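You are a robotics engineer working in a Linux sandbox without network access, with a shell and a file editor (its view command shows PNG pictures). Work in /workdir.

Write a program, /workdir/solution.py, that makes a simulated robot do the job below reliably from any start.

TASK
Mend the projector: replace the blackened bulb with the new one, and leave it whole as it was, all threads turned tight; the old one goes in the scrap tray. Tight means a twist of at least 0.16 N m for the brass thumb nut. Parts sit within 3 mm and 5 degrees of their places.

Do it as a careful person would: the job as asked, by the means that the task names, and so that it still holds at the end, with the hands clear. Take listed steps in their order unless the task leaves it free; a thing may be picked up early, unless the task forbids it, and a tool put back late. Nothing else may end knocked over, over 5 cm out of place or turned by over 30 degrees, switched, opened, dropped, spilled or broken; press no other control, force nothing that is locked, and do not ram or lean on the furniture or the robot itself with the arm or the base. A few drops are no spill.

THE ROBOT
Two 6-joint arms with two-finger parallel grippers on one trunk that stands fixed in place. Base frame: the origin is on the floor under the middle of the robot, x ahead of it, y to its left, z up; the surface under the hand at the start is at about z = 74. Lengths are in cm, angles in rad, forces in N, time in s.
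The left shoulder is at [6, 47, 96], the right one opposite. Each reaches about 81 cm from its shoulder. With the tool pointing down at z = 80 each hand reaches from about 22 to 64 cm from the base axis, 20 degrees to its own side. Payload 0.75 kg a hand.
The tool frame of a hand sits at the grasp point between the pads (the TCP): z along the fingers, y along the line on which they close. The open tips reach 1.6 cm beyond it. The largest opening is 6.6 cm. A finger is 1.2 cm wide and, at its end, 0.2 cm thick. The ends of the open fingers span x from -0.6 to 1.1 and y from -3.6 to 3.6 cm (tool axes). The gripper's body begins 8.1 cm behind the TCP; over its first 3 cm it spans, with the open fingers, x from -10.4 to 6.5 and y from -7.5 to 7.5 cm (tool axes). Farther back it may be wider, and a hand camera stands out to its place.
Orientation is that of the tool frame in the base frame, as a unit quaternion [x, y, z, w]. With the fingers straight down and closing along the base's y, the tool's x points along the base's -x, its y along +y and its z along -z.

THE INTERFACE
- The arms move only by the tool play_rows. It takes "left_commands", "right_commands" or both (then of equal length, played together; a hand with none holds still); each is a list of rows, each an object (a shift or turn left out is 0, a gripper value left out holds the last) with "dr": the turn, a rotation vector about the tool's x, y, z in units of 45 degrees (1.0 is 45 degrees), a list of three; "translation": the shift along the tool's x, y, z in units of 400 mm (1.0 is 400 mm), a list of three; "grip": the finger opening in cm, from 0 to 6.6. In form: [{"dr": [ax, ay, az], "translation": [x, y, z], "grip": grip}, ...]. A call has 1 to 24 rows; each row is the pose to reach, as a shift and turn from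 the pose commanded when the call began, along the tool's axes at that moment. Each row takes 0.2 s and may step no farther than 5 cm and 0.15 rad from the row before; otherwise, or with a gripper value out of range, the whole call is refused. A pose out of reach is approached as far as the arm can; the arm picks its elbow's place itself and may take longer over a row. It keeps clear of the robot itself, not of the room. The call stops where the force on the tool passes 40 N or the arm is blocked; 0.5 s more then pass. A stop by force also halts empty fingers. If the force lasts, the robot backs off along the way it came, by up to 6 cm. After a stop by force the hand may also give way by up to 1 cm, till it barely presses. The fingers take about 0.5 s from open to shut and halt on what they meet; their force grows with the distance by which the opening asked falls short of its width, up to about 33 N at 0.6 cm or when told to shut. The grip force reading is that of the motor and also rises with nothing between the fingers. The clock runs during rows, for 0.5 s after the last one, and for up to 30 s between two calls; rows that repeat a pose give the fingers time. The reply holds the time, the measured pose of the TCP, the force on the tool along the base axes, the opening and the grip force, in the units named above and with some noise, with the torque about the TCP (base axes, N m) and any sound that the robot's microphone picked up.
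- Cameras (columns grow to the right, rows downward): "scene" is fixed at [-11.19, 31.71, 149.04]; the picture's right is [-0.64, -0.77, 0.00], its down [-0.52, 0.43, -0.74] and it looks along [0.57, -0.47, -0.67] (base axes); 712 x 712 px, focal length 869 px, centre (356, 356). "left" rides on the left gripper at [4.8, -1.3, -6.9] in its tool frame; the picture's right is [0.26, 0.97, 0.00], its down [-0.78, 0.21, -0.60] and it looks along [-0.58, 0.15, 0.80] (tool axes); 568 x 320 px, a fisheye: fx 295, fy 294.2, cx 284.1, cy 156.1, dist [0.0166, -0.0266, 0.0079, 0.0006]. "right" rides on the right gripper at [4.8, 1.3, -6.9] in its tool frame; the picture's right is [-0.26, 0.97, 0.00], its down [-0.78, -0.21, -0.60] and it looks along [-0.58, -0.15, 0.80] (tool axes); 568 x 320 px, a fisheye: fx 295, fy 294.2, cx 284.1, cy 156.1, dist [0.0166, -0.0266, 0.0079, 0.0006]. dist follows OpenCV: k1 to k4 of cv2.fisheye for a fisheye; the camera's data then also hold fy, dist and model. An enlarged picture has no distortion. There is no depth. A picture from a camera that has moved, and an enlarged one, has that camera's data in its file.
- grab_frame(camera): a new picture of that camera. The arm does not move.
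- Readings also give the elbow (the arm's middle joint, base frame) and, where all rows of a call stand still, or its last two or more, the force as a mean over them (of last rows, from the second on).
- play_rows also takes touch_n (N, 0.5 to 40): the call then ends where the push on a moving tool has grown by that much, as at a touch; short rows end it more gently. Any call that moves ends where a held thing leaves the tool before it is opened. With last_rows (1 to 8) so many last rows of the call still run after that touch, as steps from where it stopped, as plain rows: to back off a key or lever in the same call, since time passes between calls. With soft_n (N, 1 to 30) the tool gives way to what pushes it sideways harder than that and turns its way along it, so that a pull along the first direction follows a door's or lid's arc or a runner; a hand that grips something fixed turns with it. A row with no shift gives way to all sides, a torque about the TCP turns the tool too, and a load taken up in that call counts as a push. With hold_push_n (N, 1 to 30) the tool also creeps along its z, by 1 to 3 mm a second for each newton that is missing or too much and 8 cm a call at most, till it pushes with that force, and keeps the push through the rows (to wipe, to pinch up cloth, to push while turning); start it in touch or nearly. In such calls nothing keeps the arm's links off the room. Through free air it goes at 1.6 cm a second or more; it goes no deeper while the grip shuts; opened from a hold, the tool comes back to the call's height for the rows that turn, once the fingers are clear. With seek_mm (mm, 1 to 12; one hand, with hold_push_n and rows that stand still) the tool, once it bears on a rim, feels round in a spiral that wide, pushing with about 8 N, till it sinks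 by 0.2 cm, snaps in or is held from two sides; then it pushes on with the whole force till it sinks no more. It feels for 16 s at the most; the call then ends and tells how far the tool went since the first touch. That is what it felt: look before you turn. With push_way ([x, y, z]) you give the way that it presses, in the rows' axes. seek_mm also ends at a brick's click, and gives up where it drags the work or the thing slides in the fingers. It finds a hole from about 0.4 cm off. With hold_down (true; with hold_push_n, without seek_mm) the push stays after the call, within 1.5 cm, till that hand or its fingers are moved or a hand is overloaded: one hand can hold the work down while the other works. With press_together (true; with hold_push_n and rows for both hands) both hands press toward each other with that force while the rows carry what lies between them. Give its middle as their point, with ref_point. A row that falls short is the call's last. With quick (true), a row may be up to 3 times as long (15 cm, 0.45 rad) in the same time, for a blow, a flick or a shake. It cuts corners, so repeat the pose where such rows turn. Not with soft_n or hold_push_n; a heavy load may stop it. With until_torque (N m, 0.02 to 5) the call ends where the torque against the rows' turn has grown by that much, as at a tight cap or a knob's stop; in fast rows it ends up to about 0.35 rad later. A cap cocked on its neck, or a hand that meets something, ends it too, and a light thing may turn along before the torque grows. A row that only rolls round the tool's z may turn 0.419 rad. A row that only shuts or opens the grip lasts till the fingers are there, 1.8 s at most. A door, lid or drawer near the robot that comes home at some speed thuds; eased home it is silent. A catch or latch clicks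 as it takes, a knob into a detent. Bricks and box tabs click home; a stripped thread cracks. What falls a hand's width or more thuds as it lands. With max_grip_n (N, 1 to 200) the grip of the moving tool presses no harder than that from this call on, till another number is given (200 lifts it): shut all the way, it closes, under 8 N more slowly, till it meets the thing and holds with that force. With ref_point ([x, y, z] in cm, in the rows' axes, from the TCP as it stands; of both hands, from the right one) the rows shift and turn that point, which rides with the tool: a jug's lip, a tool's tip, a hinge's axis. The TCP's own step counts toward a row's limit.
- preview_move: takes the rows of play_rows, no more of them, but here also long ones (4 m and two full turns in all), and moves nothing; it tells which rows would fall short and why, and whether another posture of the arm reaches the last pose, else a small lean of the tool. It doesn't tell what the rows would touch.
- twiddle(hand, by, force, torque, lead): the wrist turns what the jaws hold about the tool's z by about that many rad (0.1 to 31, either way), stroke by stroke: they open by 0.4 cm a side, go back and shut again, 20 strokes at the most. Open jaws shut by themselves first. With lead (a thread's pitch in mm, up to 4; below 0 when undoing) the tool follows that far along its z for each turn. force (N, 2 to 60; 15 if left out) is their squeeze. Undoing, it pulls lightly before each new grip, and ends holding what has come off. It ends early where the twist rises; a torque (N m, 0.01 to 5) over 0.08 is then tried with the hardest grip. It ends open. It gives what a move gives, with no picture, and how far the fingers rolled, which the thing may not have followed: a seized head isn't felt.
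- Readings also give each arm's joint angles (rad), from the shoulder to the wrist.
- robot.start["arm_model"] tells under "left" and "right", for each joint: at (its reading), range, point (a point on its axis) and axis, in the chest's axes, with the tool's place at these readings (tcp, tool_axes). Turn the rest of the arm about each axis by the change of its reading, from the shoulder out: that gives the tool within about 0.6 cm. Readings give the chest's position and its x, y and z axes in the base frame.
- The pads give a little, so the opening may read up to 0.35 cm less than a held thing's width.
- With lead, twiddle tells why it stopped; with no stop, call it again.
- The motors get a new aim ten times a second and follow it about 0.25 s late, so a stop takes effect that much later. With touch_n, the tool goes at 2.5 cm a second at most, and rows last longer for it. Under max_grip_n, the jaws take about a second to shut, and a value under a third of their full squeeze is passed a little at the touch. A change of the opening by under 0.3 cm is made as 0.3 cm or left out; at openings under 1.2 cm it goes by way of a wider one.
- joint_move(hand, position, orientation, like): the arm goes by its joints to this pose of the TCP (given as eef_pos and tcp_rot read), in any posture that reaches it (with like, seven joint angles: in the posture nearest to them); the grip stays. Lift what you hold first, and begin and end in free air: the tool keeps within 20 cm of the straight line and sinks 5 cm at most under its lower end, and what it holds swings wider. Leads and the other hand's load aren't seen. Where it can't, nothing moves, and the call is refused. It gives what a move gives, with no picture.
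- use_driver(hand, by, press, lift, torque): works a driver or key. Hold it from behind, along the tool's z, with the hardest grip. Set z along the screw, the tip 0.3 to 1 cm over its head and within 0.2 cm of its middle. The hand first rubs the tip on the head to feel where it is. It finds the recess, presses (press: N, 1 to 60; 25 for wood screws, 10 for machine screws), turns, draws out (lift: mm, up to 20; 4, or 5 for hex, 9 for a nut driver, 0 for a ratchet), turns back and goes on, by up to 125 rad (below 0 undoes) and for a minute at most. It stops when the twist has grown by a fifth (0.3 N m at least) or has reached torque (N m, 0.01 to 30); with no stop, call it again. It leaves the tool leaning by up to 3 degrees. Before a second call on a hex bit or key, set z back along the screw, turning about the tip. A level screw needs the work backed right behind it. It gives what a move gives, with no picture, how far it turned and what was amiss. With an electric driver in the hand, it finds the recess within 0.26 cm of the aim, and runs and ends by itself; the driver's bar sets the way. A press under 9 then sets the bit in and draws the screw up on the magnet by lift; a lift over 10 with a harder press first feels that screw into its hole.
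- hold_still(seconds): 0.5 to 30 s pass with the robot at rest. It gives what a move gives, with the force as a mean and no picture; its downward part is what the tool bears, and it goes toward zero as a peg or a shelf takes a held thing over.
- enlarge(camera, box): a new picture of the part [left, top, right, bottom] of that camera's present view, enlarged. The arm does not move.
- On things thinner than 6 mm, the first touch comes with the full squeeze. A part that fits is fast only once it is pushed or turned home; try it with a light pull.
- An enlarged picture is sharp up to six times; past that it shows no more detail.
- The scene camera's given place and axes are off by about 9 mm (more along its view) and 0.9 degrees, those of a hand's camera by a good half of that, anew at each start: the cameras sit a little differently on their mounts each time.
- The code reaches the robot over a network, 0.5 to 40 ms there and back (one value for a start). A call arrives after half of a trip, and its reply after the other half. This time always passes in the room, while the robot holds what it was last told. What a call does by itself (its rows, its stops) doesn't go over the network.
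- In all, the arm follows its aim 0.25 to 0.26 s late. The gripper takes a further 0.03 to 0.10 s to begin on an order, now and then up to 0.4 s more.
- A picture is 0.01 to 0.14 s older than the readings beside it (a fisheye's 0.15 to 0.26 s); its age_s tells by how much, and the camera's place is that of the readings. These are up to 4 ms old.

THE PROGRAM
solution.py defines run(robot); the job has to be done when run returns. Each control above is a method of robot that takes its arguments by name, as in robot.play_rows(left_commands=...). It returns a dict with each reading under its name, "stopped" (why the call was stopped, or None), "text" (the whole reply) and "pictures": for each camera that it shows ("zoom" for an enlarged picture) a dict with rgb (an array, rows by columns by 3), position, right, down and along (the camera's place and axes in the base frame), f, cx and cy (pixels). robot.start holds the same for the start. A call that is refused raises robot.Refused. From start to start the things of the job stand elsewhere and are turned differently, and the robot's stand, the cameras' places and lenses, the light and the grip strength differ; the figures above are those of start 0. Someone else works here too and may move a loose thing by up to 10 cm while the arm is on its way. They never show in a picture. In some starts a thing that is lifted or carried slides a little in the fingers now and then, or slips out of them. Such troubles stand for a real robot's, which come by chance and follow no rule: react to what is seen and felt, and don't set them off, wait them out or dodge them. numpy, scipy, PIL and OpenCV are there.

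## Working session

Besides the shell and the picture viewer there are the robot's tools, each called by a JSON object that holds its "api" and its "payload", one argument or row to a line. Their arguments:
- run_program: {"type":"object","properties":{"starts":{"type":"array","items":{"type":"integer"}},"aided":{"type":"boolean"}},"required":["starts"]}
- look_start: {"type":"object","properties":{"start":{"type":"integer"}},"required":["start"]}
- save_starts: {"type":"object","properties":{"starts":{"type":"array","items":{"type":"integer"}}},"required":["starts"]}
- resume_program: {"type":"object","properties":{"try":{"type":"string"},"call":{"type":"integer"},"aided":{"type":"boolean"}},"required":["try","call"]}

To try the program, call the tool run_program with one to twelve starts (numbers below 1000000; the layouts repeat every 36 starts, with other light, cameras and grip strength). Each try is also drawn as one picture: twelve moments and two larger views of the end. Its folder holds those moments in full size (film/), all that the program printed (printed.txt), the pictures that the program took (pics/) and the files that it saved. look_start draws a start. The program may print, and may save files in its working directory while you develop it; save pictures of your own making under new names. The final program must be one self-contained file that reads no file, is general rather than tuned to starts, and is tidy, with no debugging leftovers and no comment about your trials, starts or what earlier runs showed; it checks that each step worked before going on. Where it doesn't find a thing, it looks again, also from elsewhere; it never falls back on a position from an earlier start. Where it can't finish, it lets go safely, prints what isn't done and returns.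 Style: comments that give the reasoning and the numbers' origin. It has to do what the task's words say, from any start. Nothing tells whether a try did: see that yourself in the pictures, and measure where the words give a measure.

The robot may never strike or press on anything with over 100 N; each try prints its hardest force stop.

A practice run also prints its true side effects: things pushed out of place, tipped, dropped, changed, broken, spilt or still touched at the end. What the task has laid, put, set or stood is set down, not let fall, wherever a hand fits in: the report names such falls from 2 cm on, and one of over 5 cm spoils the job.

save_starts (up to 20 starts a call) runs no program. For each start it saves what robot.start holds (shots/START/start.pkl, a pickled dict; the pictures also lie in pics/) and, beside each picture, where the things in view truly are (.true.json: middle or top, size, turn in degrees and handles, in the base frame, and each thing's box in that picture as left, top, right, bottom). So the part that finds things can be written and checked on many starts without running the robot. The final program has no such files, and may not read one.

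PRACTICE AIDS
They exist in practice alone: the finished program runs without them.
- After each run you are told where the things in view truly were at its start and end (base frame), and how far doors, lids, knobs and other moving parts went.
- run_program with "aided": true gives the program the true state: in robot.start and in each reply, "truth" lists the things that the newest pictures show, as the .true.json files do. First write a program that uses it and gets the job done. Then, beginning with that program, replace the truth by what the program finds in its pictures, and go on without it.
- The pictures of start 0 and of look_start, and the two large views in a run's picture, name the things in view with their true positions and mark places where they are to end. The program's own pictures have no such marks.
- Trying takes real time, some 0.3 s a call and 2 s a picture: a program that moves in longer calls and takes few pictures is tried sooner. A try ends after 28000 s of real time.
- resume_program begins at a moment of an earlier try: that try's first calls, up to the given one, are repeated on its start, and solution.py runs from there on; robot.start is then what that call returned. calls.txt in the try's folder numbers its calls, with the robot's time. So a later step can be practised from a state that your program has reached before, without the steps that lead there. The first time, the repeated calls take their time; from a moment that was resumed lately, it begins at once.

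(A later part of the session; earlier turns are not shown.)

```bash
cd /workdir; ls src runs; cat runs/008_start0/trace.txt | tail -60; cat src/a_geo.py
```

```text
runs:
002_start1
004_start22
005_start0
006_start0
006_start8
007_start0
008_start0

src:
a_geo.py
b_arm.py
x0.py
x1.py
x2.py
z_dev.py
[6] mount True [-0.   -0.   -0.   -0.55  0.27  0.15]
[8] sight 209 254 [-2.78  0.33 -3.72] [-0.44 -0.52 -0.01]
[10] sight 192 207 [-0.07 -0.11 -0.45] [-0.1  -0.1  -0.15]
[12] sight 191 221 [-0.29  0.43  0.82] [-0.01  0.11  0.12]
[14] sight 212 233 [-0.42  0.07 -0.99] [ 0.06 -0.04  0.02]
[16] sight 204 239 [ 1.7  -0.22  0.12] [ 0.01 -0.11  0.02]
[18] [ 0.93  0.63  1.06 -0.01  1.48 -2.95] [ 0.01 -0.01  1.  ]
[20] sight 127 130 [-0.37 -0.07  0.06] [ 0.05 -0.01  0.03]
[21]  err [-0.18 -0.3   0.06] [-0.   -0.04 -0.09] F [1.6, -1.3, 1.6] w 6.6
[23] rolled [-0.06  0.01  0.03] [-0.01, -0.13, -0.03] [-1.0, 2.8, 3.8] 2.45 2.45 38.8
[24] {'name': 'brass thumb nut', 'centre': [36.7, 5.1, 90.0], 'size': [2.6, 2.6, 1.5], 'yaw': -114.0, 'tilt': 0, 'foot_top_z': [89.3, 90.8]}
[28] sight 66 71 [-0.02  0.03  0.37] [-0.05  0.01 -0.06]
[29]  err [ 0.27 -0.02  0.1 ] [ 0.01 -0.    0.  ] F [-0.6, -0.2, -2.1] w 4.23
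[31] pull err [0.27 0.24 0.01] [-0.03  0.05  0.35] F [2.1, -1.7, -5.2] w 2.53
[32] rolled [-0.09  0.08  0.53] [0.19, 0.09, -0.03] [1.6, -2.7, -0.8] 2.53 2.52 52.1
[33] {'name': 'brass thumb nut', 'centre': [36.7, 5.1, 90.1], 'size': [2.6, 2.6, 1.5], 'yaw': -145.0, 'tilt': 0, 'foot_top_z': [89.4, 90.9]}
import numpy as np
import cv2
from scipy import ndimage
from scipy.optimize import least_squares
from scipy.spatial.transform import Rotation

DEG = np.pi / 180
EX, EY, EZ = np.eye(3)


class Trouble(Exception):
    """A step did not work and there is no safe way to go on."""


# ---------------------------------------------------------------- geometry

def pose(rot=None, pos=(0, 0, 0)):
    T = np.eye(4)
    if rot is not None:
        T[:3, :3] = rot
    T[:3, 3] = pos
    return T


def shift(x=0.0, y=0.0, z=0.0):
    return pose(None, (x, y, z))


def inv(T):
    return pose(T[:3, :3].T, -T[:3, :3].T @ T[:3, 3])


def turn(vec):
    return cv2.Rodrigues(np.asarray(vec, float))[0]


def rotvec(R):
    return Rotation.from_matrix(R).as_rotvec()


def unit(v):
    v = np.asarray(v, float)
    return v / (np.linalg.norm(v, axis=-1, keepdims=True) + 1e-12)


def apply(T, points):
    return np.asarray(points, float) @ T[:3, :3].T + T[:3, 3]


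def nearest_rotation(M):
    u, _, vt = np.linalg.svd(M)
    return u @ vt


def nudge(T, x):
    """T turned by x[:3] about its own origin and shifted by x[3:], in the outer axes."""
    return pose(turn(x[:3]) @ T[:3, :3], T[:3, 3] + x[3:])


def between(A, B):
    """The nudge that takes A to B."""
    return np.r_[rotvec(B[:3, :3] @ A[:3, :3].T), B[:3, 3] - A[:3, 3]]


def tilt_of(T):
    return np.arccos(np.clip(T[2, 2], -1, 1))


def tool_down(yaw=0.0, lean=0.0):
    """Fingers down; the camera looks toward the compass angle yaw. A positive lean
    swings the wrist away from the camera's side, so that the camera looks more steeply down."""
    return turn(EZ * yaw) @ np.diag([-1.0, 1.0, -1.0]) @ turn(EY * lean)


# ------------------------------------------------------------------ pictures

class View:
    """One picture with its lens model; T is the camera's pose (x right, y down, z along)."""

    def __init__(self, pic):
        self.rgb = np.ascontiguousarray(pic["rgb"])
        self.f = np.array([pic["f"], pic.get("fy", pic["f"])], float)
        self.c = np.array([pic["cx"], pic["cy"]], float) - 0.5
        self.k = np.array(pic["dist"], float) if pic.get("model") == "fisheye" else None
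        axes = np.column_stack([pic["right"], pic["down"], pic["along"]])
        self.given = pose(nearest_rotation(axes), pic["position"])
        self.T = self.given.copy()
        self.mask = np.zeros(self.rgb.shape[:2], bool)
        # Logarithms make an edge as strong in shadow as in light; 12 keeps the grain of black down.
        self.log = cv2.GaussianBlur(np.log(self.rgb.astype(np.float32) + 12), (0, 0), 0.8)

    def _bend(self, t):
        t2 = np.minimum(t * t, 2.0)
        return 1 + t2 * (self.k[0] + t2 * (self.k[1] + t2 * (self.k[2] + t2 * self.k[3])))

    def project(self, points, T=None):
        T = self.T if T is None else T
        Q = (np.asarray(points, float) - T[:3, 3]) @ T[:3, :3]
        if self.k is None:
            return Q[..., :2] / np.maximum(Q[..., 2:], 1e-2) * self.f + self.c
        r = np.linalg.norm(Q[..., :2], axis=-1, keepdims=True) + 1e-9
        t = np.arctan2(r, Q[..., 2:])
        return Q[..., :2] / r * t * self._bend(t) * self.f + self.c

    def ray(self, uv):
        m = (np.asarray(uv, float) - self.c) / self.f
        if self.k is None:
            d = np.concatenate([m, np.ones_like(m[..., :1])], -1)
        else:
            bent = np.linalg.norm(m, axis=-1, keepdims=True) + 1e-9
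            t = bent
            for _ in range(8):
                t = bent / self._bend(t)
            d = np.concatenate([m / bent * np.sin(t), np.cos(t)], -1)
        return unit(d) @ self.T[:3, :3].T

    def at_height(self, uv, z):
        d = self.ray(uv)
        return self.T[:3, 3] + d * ((z - self.T[2, 3]) / d[..., 2:])

    def shows(self, uv, margin=3):
        h, w = self.mask.shape
        u, v = uv[..., 0], uv[..., 1]
        inside = (u > margin) & (u < w - 1 - margin) & (v > margin) & (v < h - 1 - margin)
        rows = np.clip(np.round(v), 0, h - 1).astype(int)
        cols = np.clip(np.round(u), 0, w - 1).astype(int)
        return inside & ~self.mask[rows, cols]

    def plan(self, xs, ys, z):
        """The picture redrawn as a map of the level plane z; also where the map is valid."""
        X, Y = np.meshgrid(xs, ys, indexing="ij")
        uv = self.project(np.stack([X, Y, np.full_like(X, z)], -1))
        return sample(self.rgb, uv, cv2.INTER_LINEAR), self.shows(uv, 1)


def sample(image, uv, how=cv2.INTER_CUBIC):
    uv = np.clip(uv, -1e4, 1e4).astype(np.float32)
    return cv2.remap(image, uv[..., 0], uv[..., 1], how, borderMode=cv2.BORDER_REPLICATE)


# An edge model is an array of samples: point, tangent, and the way to the brighter side
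# (zeros where either side may be the brighter one).

def line(a, b, step=0.5, bright=(0, 0, 0), trim=0.2):
    a, b = np.array(a, float), np.array(b, float)
    length = np.linalg.norm(b - a)
    n = max(1, int((length - 2 * trim) / step))
    t = trim + (np.arange(n) + 0.5) / n * (length - 2 * trim)
    return np.hstack([a + t[:, None] * unit(b - a), np.tile(unit(b - a), (n, 1)), np.tile(bright, (n, 1))])


def rectangle(x0, x1, y0, y1, z, step=0.5, trim=0.3):
    c = [(x0, y0, z), (x1, y0, z), (x1, y1, z), (x0, y1, z)]
    return np.vstack([line(c[i], c[(i + 1) % 4], step, trim=trim) for i in range(4)])


def circle(x, y, z, radius, n=24, outside=0):
    a = np.arange(n) * 2 * np.pi / n
    out = np.stack([np.cos(a), np.sin(a), 0 * a], 1)
    return np.hstack([out * radius + (x, y, z), np.cross(EZ, out), out * outside])


def moved(T, edges):
    return np.hstack([apply(T, edges[:, :3]), edges[:, 3:6] @ T[:3, :3].T, edges[:, 6:9] @ T[:3, :3].T])


def hidden(points, eye, boxes):
    """Which points have one of the boxes (low corner, high corner) between them and the eye."""
    out = np.zeros(len(points), bool)
    d = eye - points
    d = np.where(np.abs(d) < 1e-9, 1e-9, d)
    for low, high in boxes:
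        a, b = (np.array(low) - points) / d, (np.array(high) - points) / d
        enter, leave = np.minimum(a, b).max(1), np.maximum(a, b).min(1)
        out |= (leave > np.maximum(enter, 0) + 0.004) & (enter < 1)
    return out


def find_edges(view, edges, eye, reach, least=0.025):
    """Looks across each sample, up to reach pixels either way, for the picture's edge.
    Gives the edge points, the search directions, which were found and which were in view."""
    P = edges[:, :3]
    u = view.project(P, eye)
    t = unit(view.project(P + 0.02 * edges[:, 3:6], eye) - u)
    n = np.stack([-t[:, 1], t[:, 0]], 1)
    side = np.sign(((view.project(P + 0.02 * edges[:, 6:9], eye) - u) * n).sum(1))
    k = np.arange(-reach - 1, reach + 1.01, 0.5)
    across = u[:, None] + k[None, :, None] * n[:, None]
    values = sum(w * sample(view.log, across + s * t[:, None]) for s, w in ((-1, .25), (0, .5), (1, .25)))
    slope = values[:, 2:] - values[:, :-2]
    k = k[1:-1]
    S = np.where(side[:, None] != 0, slope.mean(2) * side[:, None], np.sqrt((slope ** 2).mean(2)))
    peak = (S[:, 1:-1] >= S[:, 2:]) & (S[:, 1:-1] > S[:, :-2])
    score = np.where(peak, np.minimum(S[:, 1:-1], 0.25) * np.exp(-0.6 * (k[1:-1] / reach) ** 2), 0)
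    i, j = np.arange(len(P)), score.argmax(1) + 1
    a, b, c = S[i, j - 1], S[i, j], S[i, j + 1]
    offset = k[j] + 0.25 * (a - c) / np.minimum(a - 2 * b + c, -1e-9)
    shown = view.shows(u)
    return u + offset[:, None] * n, n, shown & (score.max(1) > 0) & (b > least), shown


class Fit:
    """A fitted pose T, the count of samples that lie on an edge and that were in view, and
    what the pictures alone say about a nudge of T: a mean and its covariance."""

    def __init__(self, T, good=0, shown=0, mean=np.zeros(6), cov=np.eye(6) * 1e3):
        self.T, self.good, self.shown, self.mean, self.cov = T, good, shown, mean, cov
        self.share = good / max(shown, 1)


def fit_pose(sights, start, sigma, reaches, least=0.025):
    """Fits one pose to the edges in several pictures. sights(T) lists (view, edges, eye_of):
    the samples to use near T, and a function that gives the camera's pose in their frame.
    start with the spread sigma (turn, shift) is the prior; reaches are in pixels at f = 295."""
    prior = np.diag(np.broadcast_to(np.concatenate([np.broadcast_to(s, 3) for s in sigma]), 6) ** -2.0)
    T = start
    for reach in reaches:
        found, shown = [], 0
        for view, edges, eye_of in sights(T):
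            if len(edges) == 0:
                continue
            # Enlarged pictures show the model's own faults too, so their pixels count for less.
            scale = (view.f[0] / 295) ** 0.6 if view.f[0] < 2000 else 2.5
            m, n, ok, seen = find_edges(view, edges, eye_of(T), reach * scale, least)
            found.append((view, edges[ok, :3], m[ok], n[ok] / scale, eye_of))
            shown += int(seen.sum())
        if sum(len(f[1]) for f in found) < 8:
            return Fit(start, 0, shown)

        def misses(X):
            return np.concatenate([((v.project(P, eye_of(X)) - m) * n).sum(1) for v, P, m, n, eye_of in found])

        for step in range(5):
            r = misses(T)
            J = np.stack([misses(nudge(T, e * 1e-4)) - r for e in np.eye(6)], 1) / 1e-4
            spread = max(0.35, reach * 0.45 * 0.75 ** step)
            w = 1 / (1 + (r / spread) ** 2) ** 2 / max(spread, 0.6) ** 2
            H, g = (J * w[:, None]).T @ J, (J * w[:, None]).T @ r
            x = -np.linalg.solve(H + prior, g + prior @ between(start, T))
            T = nudge(T, x)
    cov = np.linalg.inv(H + np.diag([4.0] * 3 + [0.01] * 3))
    return Fit(T, int((np.abs(misses(T)) < 0.7).sum()), shown, -cov @ (g + H @ x), cov)
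```

```bash
cd /workdir; cat src/b_arm.py; cat src/z_dev.py
```

```text
# ----------------------------------------------------------------- the arms

JOINTS = [0, 1, 3, 4, 5, 6]  # the third of the seven readings is a fixed joint
# Friction lets a joint rest this far (rad) either side of its aim; the shoulder's band is
# centred 0.010 rad off because of gravity. These are first guesses, relearnt at every move.
PLAY = np.array([0.002, 0.011, 0.007, 0.003, 0.004, 0.004])
DROOP = np.array([0.0, -0.008, 0.002, 0.002, -0.002, 0.0])
STRAIGHT_ELBOW = 0.52  # the elbow reads 0.2 when straight; this keeps it bent by 18 degrees
STRAIGHT_WRIST = 0.3


def finger_edges(width):
    """The outline of both fingers in the tool frame, triangulated from pictures at several openings."""
    parts = []
    for s in (-1, 1):
        y = width / 2 - 0.009
        near, far = (0.928, s * y, 1.6), (-0.071, s * y, 1.59)
        parts += [line(near, far, 0.1, EZ, 0.1),
                  line(far, (-1.637, s * (y + 0.436), -2.91), 0.22, -EX),
                  line((0.928, s * (y + 0.165), 1.6), (1.433, s * (y + 1.282), -0.9), 0.13, (1, s, 0.5), 0.1)]
    return np.vstack(parts)


def finger_hulls(width):
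    """Corner points of a convex hull round each finger, in the tool frame."""
    corners = [(0.95, 0, 1.62), (-0.1, 0, 1.62), (0.95, 0.18, 1.62), (-0.1, 0.18, 1.62),
               (-2.4, 0.6, -5.0), (1.9, 0.3, -2.9), (2.2, 2.2, -2.6), (3.1, 0.4, -4.0),
               (3.1, 3.4, -4.0), (-2.4, 3.4, -5.0), (1.5, 0.6, -6.5), (1.5, 3.4, -6.5)]
    return [np.array([(x, s * (width / 2 + y), z) for x, y, z in corners]) for s in (-1, 1)]


class Arm:
    """One arm, addressed by the true pose of its tool in the projector's frame.

    The joints' zeros are off by up to 6 degrees and the camera sits up to 1 cm off its given
    place, so both are measured: the camera against its own fingers, the joints against the projector.
    """

    def __init__(self, link, side):
        self.link, self.side = link, side
        start = link.robot.start
        model = start["arm_model"][side]
        chest = np.array([0, 0, round(start["chest position"][2])])
        self.q0 = np.array(model["at"])[JOINTS]
        self.limits = np.array(model["range"])[JOINTS] + [0.08, -0.08]
        self.limits[2, 0], self.limits[4, 0] = STRAIGHT_ELBOW, STRAIGHT_WRIST
        self.points = np.array(model["point"])[JOINTS] + chest
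        self.axes = unit(np.array(model["axis"])[JOINTS])
        self.tool0 = pose(nearest_rotation(np.array(model["tool_axes"]).T), np.array(model["tcp"]) + chest)
        # The tool's z is the last joint's axis; rounding in the model must not make a roll wobble.
        self.axes[5] = self.tool0[:3, 2] * np.sign(self.axes[5] @ self.tool0[:3, 2])
        self.points[5] = self.tool0[:3, 3]
        self.lens = View(start["pictures"][side])
        self.mount = inv(self.tool0) @ self.lens.given  # camera in the tool frame
        self.mount_prior = (self.mount, np.diag([0.01] * 3 + [0.6] * 3) ** 2)
        self.mount_free = True
        self.faults = np.zeros(9)  # six joint zeros, and the sag of shoulder, elbow and wrist
        self.base = np.eye(4)  # the base frame in the projector's frame
        self.base_prior = None
        self.sightings = []
        self.fix = (self.q0, np.zeros(6))  # the last sighting's posture and what the model missed there
        self.q = self.q0.copy()
        self.read()
        self.aim = self.q.copy()
        self.band = np.stack([-PLAY, PLAY]) + DROOP  # aim minus reading at which a joint starts to move

    # Kinematics as the readings tell it.

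    def chain(self, q):
        M, axes, points = np.eye(4), [], []
        for axis, point, angle in zip(self.axes, self.points, q - self.q0):
            axes.append(M[:3, :3] @ axis)
            points.append(apply(M, point))
            R = turn(axis * angle)
            M = M @ pose(R, point - R @ point)
        return M @ self.tool0, np.array(axes), np.array(points)

    def jacobian(self, q):
        T, axes, points = self.chain(q)
        return np.vstack([axes.T, np.cross(axes, T[:3, 3] - points).T])

    def read(self):
        """The joints read in steps of 1.5 mrad; the finer tool position sharpens them."""
        r = self.link.reading
        q = np.array(r[self.side + "_joint angles"])[JOINTS]
        T = pose(Rotation.from_quat(r[self.side + "_tcp_rot"]).as_matrix(), r[self.side + "_eef_pos"])
        w = np.array([1 / 0.001] * 3 + [1 / 0.012] * 3)
        J = self.jacobian(q) * w[:, None]
        self.q = q + np.linalg.solve(J.T @ J + np.eye(6) / 0.0006 ** 2, J.T @ (w * between(self.chain(q)[0], T)))
        self.width = r[self.side + "_gripper_width"]

    # Kinematics as it truly is.

    def modelled(self, q, faults=None, base=None):
        faults = self.faults if faults is None else faults
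        # Gravity's moments on shoulder, elbow and wrist, as shares of those of a stretched arm.
        forearm = q[1] + q[2] - np.pi / 2
        hand = np.cos(forearm + q[4])
        load = np.array([0, 0.5 * (np.sin(q[1]) + np.cos(forearm)) + 0.1 * hand, np.cos(forearm) + 0.2 * hand, 0, hand, 0])
        sag = np.array([0, faults[6], faults[7], 0, faults[8], 0])
        return (self.base if base is None else base) @ self.chain(q + faults[:6] + sag * load)[0]

    def true(self, q):
        where, miss = self.fix
        return nudge(self.modelled(q), miss * np.exp(-np.sum((q - where) ** 2) / 0.6 ** 2))

    @property
    def T(self):
        return self.true(self.q)

    def true_jacobian(self, q):
        return self.jacobian(q + self.faults[:6])

    def solve(self, T, q=None):
        """The readings at which the tool truly is at T, or None if that is out of reach."""
        q = (self.q if q is None else q).copy()
        w = np.array([20.0] * 3 + [1.0] * 3)
        for _ in range(40):
            e = between(self.true(q), T) * w
            size = np.linalg.norm(e)
            if size < 2e-3:
                return q
            J = self.true_jacobian(q) * w[:, None]
            step = np.linalg.solve(J.T @ J + np.eye(6) * (0.01 + 0.3 * size), J.T @ e)
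            q += step * min(1, 0.5 / (np.abs(step).max() + 1e-12))
            q[2] = max(q[2], 0.3)
        return None

    def posture(self, T):
        """Readings for T with the elbow up and every joint clear of its limits, or None."""
        wrist = apply(inv(self.base) @ T, (0, 0, -20)) - self.points[1]
        if np.linalg.norm(wrist) > 62:
            return None
        q = np.array([0, 0.4, 1.1, 0, 1.6, 0.0])
        now = self.points[4] - self.points[1]
        q[0] = self.q0[0] + self.axes[0, 2] * (np.arctan2(wrist[1], wrist[0]) - np.arctan2(now[1], now[0]))
        R = self.modelled(q)[:3, :3].T @ T[:3, :3]
        along = self.chain(q)[1][5] @ self.chain(q)[0][:3, 2]
        q[5] = np.sign(along) * np.arctan2(R[1, 0] - R[0, 1], R[0, 0] + R[1, 1])
        q = self.solve(T, q)
        if q is None:
            return None
        q[5] = (q[5] + np.pi) % (2 * np.pi) - np.pi
        return q if self.allowed(q) else None

    def allowed(self, q, slack=0.0):
        return bool(np.all(q > self.limits[:, 0] - slack) and np.all(q < self.limits[:, 1] + slack))

    # Calibration.

    def measure_mount(self, views):
        """Places the camera in the tool frame from the fingers' outlines in (view, width) pairs."""
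        def sights(_):
            return [(view, finger_edges(width), lambda X: X) for view, width in views]

        # A coarse search comes first: 1 cm on the mount is 30 pixels at the fingertips.
        best, most = self.mount, -np.inf
        grid = np.arange(-1.2, 1.21, 0.08)
        a, b = (g.ravel() for g in np.meshgrid(grid, grid))
        for depth in np.arange(-1.2, 1.21, 0.3):
            moves = np.stack([a, b, np.full_like(a, depth)], 1) @ self.mount[:3, :3].T
            score = 0
            for view, width in views:
                E = finger_edges(width)[::2]
                u = view.project(E[:, :3], self.mount)
                t = unit(view.project(E[:, :3] + 0.02 * E[:, 3:6], self.mount) - u)
                n = np.stack([-t[:, 1], t[:, 0]], 1)
                n *= np.sign(((view.project(E[:, :3] + 0.02 * E[:, 6:], self.mount) - u) * n).sum(1))[:, None]
                uv = view.project(E[None, :, :3] - moves[:, None], self.mount)
                grey = view.log.mean(2)
                rise = sample(grey, uv + 3 * n, cv2.INTER_LINEAR) - sample(grey, uv - 3 * n, cv2.INTER_LINEAR)
                score = score + np.clip(rise, -0.4, 0.4).mean(1)
            if score.max() > most:
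                best, most = nudge(self.mount, np.r_[0, 0, 0, moves[score.argmax()]]), score.max()
        fit = fit_pose(sights, best, (0.6 * DEG, 0.8), (6, 4, 2.5, 2), least=0.05)
        if fit.share < 0.55:
            return False
        information = np.linalg.inv(fit.cov + np.diag([0.15 * DEG] * 3 + [0.01] * 3) ** 2)
        self.mount = fit.T
        self.mount_prior = (fit.T, np.linalg.inv(information + np.diag([(0.6 * DEG) ** -2] * 3 + [0.8 ** -2] * 3)))
        return True

    def learn(self, camera_fit):
        """Refits the arm's faults to all sightings of the projector so far."""
        # Backlash, which the model leaves out, moves the camera by about 0.2 degrees and 0.8 mm.
        cov = camera_fit.cov + np.diag([0.2 * DEG] * 3 + [0.08] * 3) ** 2
        self.sightings.append((self.q.copy(), camera_fit.T, camera_fit.mean, np.linalg.cholesky(np.linalg.inv(cov)).T))
        mount0, mount_cov = self.mount_prior
        mount_root = np.linalg.cholesky(np.linalg.inv(mount_cov)).T
        spread = np.r_[np.array([1.5, 2, 2, 4, 3, 4]) * DEG, 0.02, 0.02, 0.01, [0.4 * DEG] * 3, 3, 3, 0.7]
        recent = self.sightings[:8] + self.sightings[8:][-16:]

        def unpack(x):
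            return x[:9], pose(turn(x[9:12]), x[12:15]) @ self.base_prior, nudge(mount0, x[15:]) if self.mount_free else self.mount

        def misses(x):
            faults, base, mount = unpack(x)
            r = [root @ (between(T, self.modelled(q, faults, base) @ mount) - mean) for q, T, mean, root in recent]
            return np.concatenate(r + [x[:15] / spread, mount_root @ x[15:]])

        D = self.base @ inv(self.base_prior)
        x = np.r_[self.faults, rotvec(D[:3, :3]), D[:3, 3], between(mount0, self.mount)]
        x = least_squares(misses, x, loss="soft_l1", f_scale=2.0, x_scale=np.r_[spread, [0.01] * 3, [0.3] * 3], max_nfev=5).x
        self.faults, self.base, self.mount = unpack(x)
        self.trust(camera_fit)

    def trust(self, camera_fit):
        """Corrects the model near this posture by what the picture says."""
        model = self.modelled(self.q)
        camera = model @ self.mount
        prior = np.diag([0.25 * DEG] * 3 + [0.15] * 3) ** 2
        said = between(camera, camera_fit.T) + camera_fit.mean
        camera = nudge(camera, prior @ np.linalg.solve(prior + camera_fit.cov, said))
        self.fix = (self.q.copy(), between(model, camera @ inv(self.mount)))

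    # Pictures.

    def look(self, at=None, size=None):
        """A picture, with the camera's modelled pose; with at, enlarged to size cm round that point."""
        eye = self.T @ self.mount
        if at is None:
            view = View(self.link.call("grab_frame", camera=self.side)["pictures"][self.side])
        else:
            box = zoom_box(self.lens, eye, at, size)
            view = View(self.link.call("enlarge", camera=self.side, box=box)["pictures"]["zoom"])
        view.T = eye
        mask = np.zeros(view.mask.shape, np.uint8)
        for hull in finger_hulls(self.width):
            # Straight edges bend in a fisheye, so points along them are drawn too.
            t = np.linspace(0, 1, 5)[:, None, None, None]
            uv = view.project((hull[:, None] * t + hull[None] * (1 - t)).reshape(-1, 3), self.mount)
            cv2.fillConvexPoly(mask, cv2.convexHull(np.clip(uv, -3000, 3000).astype(np.int32)), 1)
        view.fingers = mask > 0
        view.mask = cv2.dilate(mask, np.ones((9, 9), np.uint8)) > 0
        return view

    # Motion.

    def play(self, aims, grip=None, **options):
        """Sends joint aims as rows. Gives the last reply."""
        reply = None
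        for first in range(0, len(aims), 24):
            batch = aims[first:first + 24]
            origin = inv(self.chain(self.aim)[0])
            rows = []
            for aim in batch:
                D = origin @ self.chain(aim)[0]
                rows.append({"translation": (D[:3, 3] / 40).tolist(), "dr": (rotvec(D[:3, :3]) / (np.pi / 4)).tolist()})
                if grip is not None:
                    rows[-1]["grip"] = float(grip)
            reply = self.link.call("play_rows", **{self.side + "_commands": rows}, **options)
            self.aim = batch[-1].copy()
            if reply["stopped"]:
                self.forget_aim()
                break
        return reply

    def forget_aim(self):
        """After a stop or a built-in skill the aim is known only to lie near the readings."""
        self.aim = self.q + self.band.mean(0)

    def follow(self, postures, free=True, grip=None, **options):
        """Drives the readings through the postures, each aim leading by the joint's friction band.
        In free air, the lead that is left at the end tells where the band really lies."""
        lead = np.clip(self.aim - self.q, self.band[0], self.band[1]) if not free else self.aim - self.q
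        way, last, aims = np.zeros(6), self.q.copy(), []
        for q in postures:
            moves = np.abs(q - last) > 0.0006
            way = np.where(moves, np.sign(q - last), way)
            last = np.where(moves, q, last)
            lead = np.where(way > 0, self.band[1], np.where(way < 0, self.band[0], lead))
            aims.append(q + lead)
        if free:
            # A joint left at the edge of its band creeps on, so those that are to rest are eased off.
            middle, half = self.band.mean(0), 0.25 * (self.band[1] - self.band[0])
            eased = np.where(way == 0, np.clip(lead, middle - half, middle + half) - lead, 0)
            aims = [aim + eased for aim in aims]
        reply = self.play(self.spaced(aims), grip, **options)
        if free and not reply["stopped"]:
            for j in np.flatnonzero(way):
                lag = self.aim[j] - self.q[j]
                edge, s = int(way[j] > 0), way[j]
                self.band[edge, j] = lag
                self.band[1 - edge, j] = lag - s * np.clip(s * (lag - self.band[1 - edge, j]), 0.8 * PLAY[j], 3 * PLAY[j])
        return reply

    def spaced(self, aims):
        """Adds rows where a step would pass the limits of 5 cm and 0.15 rad."""
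        out, last = [], self.aim
        for aim in aims:
            d = between(self.chain(last)[0], self.chain(aim)[0])
            most = 0.41 if np.abs(aim - last)[:5].max() < 1e-9 else 0.14  # a plain roll may be faster
            n = int(max(np.linalg.norm(d[:3]) / most, np.linalg.norm(d[3:]) / 4.6)) + 1
            out += [last + (aim - last) * (i + 1) / n for i in range(n)]
            last = aim
        return out

    def straight(self, T, speed, start=None):
        """Postures along a straight line to T, easing in and out, at about speed cm/s."""
        q = self.q if start is None else start
        T0 = self.true(q)
        d = between(T0, T)
        n = int(max(np.linalg.norm(d[3:]) / (0.2 * speed), np.linalg.norm(d[:3]) / min(0.1, 0.012 * speed))) + 1
        n += 2 * (n > 1)
        postures = []
        for i in range(1, n + 1):
            t = i / n
            q = self.solve(nudge(T0, d * (0.4 * t + 0.6 * t * t * (3 - 2 * t))), q)
            if q is None or not self.allowed(q, 0.07):
                raise Trouble(f"the {self.side} arm cannot reach {np.round(T[:3, 3], 1)}")
            postures.append(q)
        return postures

    def move(self, T, speed=10.0, free=True, **options):
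        reply = self.follow(self.straight(T, speed), free, **options)
        if reply["stopped"] and free:
            raise Trouble(f"the {self.side} arm was stopped on its way: {reply['stopped']}")
        return reply

    def settle(self, T, point=(0, 0, 0), across=0.04, height=0.15, angle=0.7 * DEG, tries=10):
        """Brings a point of the tool to its place at T in small steps. The big joints stick and
        slip by about 3 mrad, so the wrist takes up what is left, at the cost of a slight tilt."""
        scale = np.array([angle] * 3 + [across, across, height])
        for _ in range(tries):
            now = self.T
            lever = now[:3, :3] @ point
            e = between(now, T)
            e[3:] = apply(T, point) - apply(now, point)
            if np.hypot(*e[3:5]) < across and abs(e[5]) < height and np.linalg.norm(e[:3]) < angle:
                return True
            J = self.true_jacobian(self.q)
            J[3:] += np.cross(J[:3].T, lever).T
            J, e = J / scale[:, None], e / scale
            best = None
            for held in ((0, 1, 2), (1, 2), (0, 1), (0, 2), (1,), (2,), (0,), ()):
                used = [j for j in range(6) if j not in held]
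                step = np.zeros(6)
                A = J[:, used]
                step[used] = np.linalg.solve(A.T @ A + np.eye(len(used)) / 0.03 ** 2, A.T @ e)
                cost = np.sum((J @ step - e) ** 2) + 0.2 * (3 - len(held))
                if best is None or cost < best[0]:
                    best = (cost, step)
            self.follow([self.q + best[1] * t for t in (0.5, 1.0)])
        return False

    def roll(self, angle, step=0.4, grip=None, **options):
        """Turns only the last joint, to the given reading."""
        n = int(abs(angle - self.aim[5]) / step) + 1
        aims = [np.r_[self.aim[:5], a] for a in np.linspace(self.aim[5], angle, n + 1)[1:]]
        return self.play(aims, grip, **options)

    def grip(self, width, **options):
        self.link.call("play_rows", **{self.side + "_commands": [{"grip": float(width)}] * 2}, **options)
        return self.width


def zoom_box(whole, eye, at, size):
    """The square part of a whole picture that holds size cm round a point (six times at most)."""
    h, w = whole.mask.shape
    half = np.clip(0.5 * size * whole.f[0] / np.linalg.norm(np.asarray(at) - eye[:3, 3]), w / 12, h / 2)
    u, v = np.clip(whole.project(at, eye), [half, half], [w - half, h - half])
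    return [int(u - half), int(v - half), int(u + half), int(v + half)]


class Link:
    """Passes calls to the robot and keeps the arms' readings fresh."""

    def __init__(self, robot):
        self.robot, self.reading, self.arms = robot, robot.start, []

    def call(self, name, **arguments):
        reply = getattr(self.robot, name)(**arguments)
        if "left_joint angles" in reply:
            self.reading = reply
            for arm in self.arms:
                arm.read()
        return reply


# ---- development only
import pickle, time as _time, copyreg
np.set_printoptions(precision=2, suppress=True, linewidth=160)
LOG = []
def say(*a):
    with open('trace.txt', 'a') as f: print(f'[{len(LOG) + OFFSET[0]}]', *a, file=f)
_call = Link.call
def _logged(self, name, **kw):
    r = _call(self, name, **kw)
    d = dict(r); d['pictures'] = {c: {k: v for k, v in p.items() if k != 'rgb'} for c, p in r.get('pictures', {}).items()}
    d['est'] = {a.side: dict(T=a.T, q=a.q.copy(), mount=a.mount.copy(), width=a.width, aim=a.aim.copy()) for a in self.arms}
    LOG.append((name, kw, d))
    if r.get('stopped'): say('STOP', name, r['stopped'])
    return r
Link.call = _logged
def dump(): pickle.dump(LOG, open('log.pkl', 'wb'))
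def save_state(name, obj):
    link = obj['link'] if isinstance(obj, dict) else obj.link
    robot, reading, link.robot, link.reading = link.robot, link.reading, None, None
    import io, zlib
    class P(pickle.Pickler):
        def reducer_override(self, o):
            if globals().get(type(o).__name__) is type(o) and not isinstance(o, type): return (copyreg._reconstructor, (type(o), object, None), o.__dict__)
            return NotImplemented
        def persistent_id(self, o):
            if isinstance(o, type) and globals().get(o.__name__) is o: return o.__name__
            if isinstance(o, np.ndarray) and o.size > 50000: return (o.shape, o.dtype.str)
    f = io.BytesIO(); P(f).dump(obj); open(f'{name}_{len(LOG) + OFFSET[0]}.state', 'wb').write(zlib.compress(f.getvalue()))
    link.robot, link.reading = robot, reading
    say('state', name)
OFFSET = [0]
def load_state(robot, blob, n):
    import io, zlib, base64
    class U(pickle.Unpickler):
        def persistent_load(self, p): return globals()[p] if isinstance(p, str) else np.zeros(p[0], p[1])
    obj = U(io.BytesIO(zlib.decompress(base64.b64decode(blob)))).load()
    link = obj['link'] if isinstance(obj, dict) else obj.link
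    link.robot = robot; link.reading = robot.start; OFFSET[0] = n
    return obj
def truth(r, name):
    for t in r.get('truth', []):
        if name in t['name'] and 'centre' in t: return t
```

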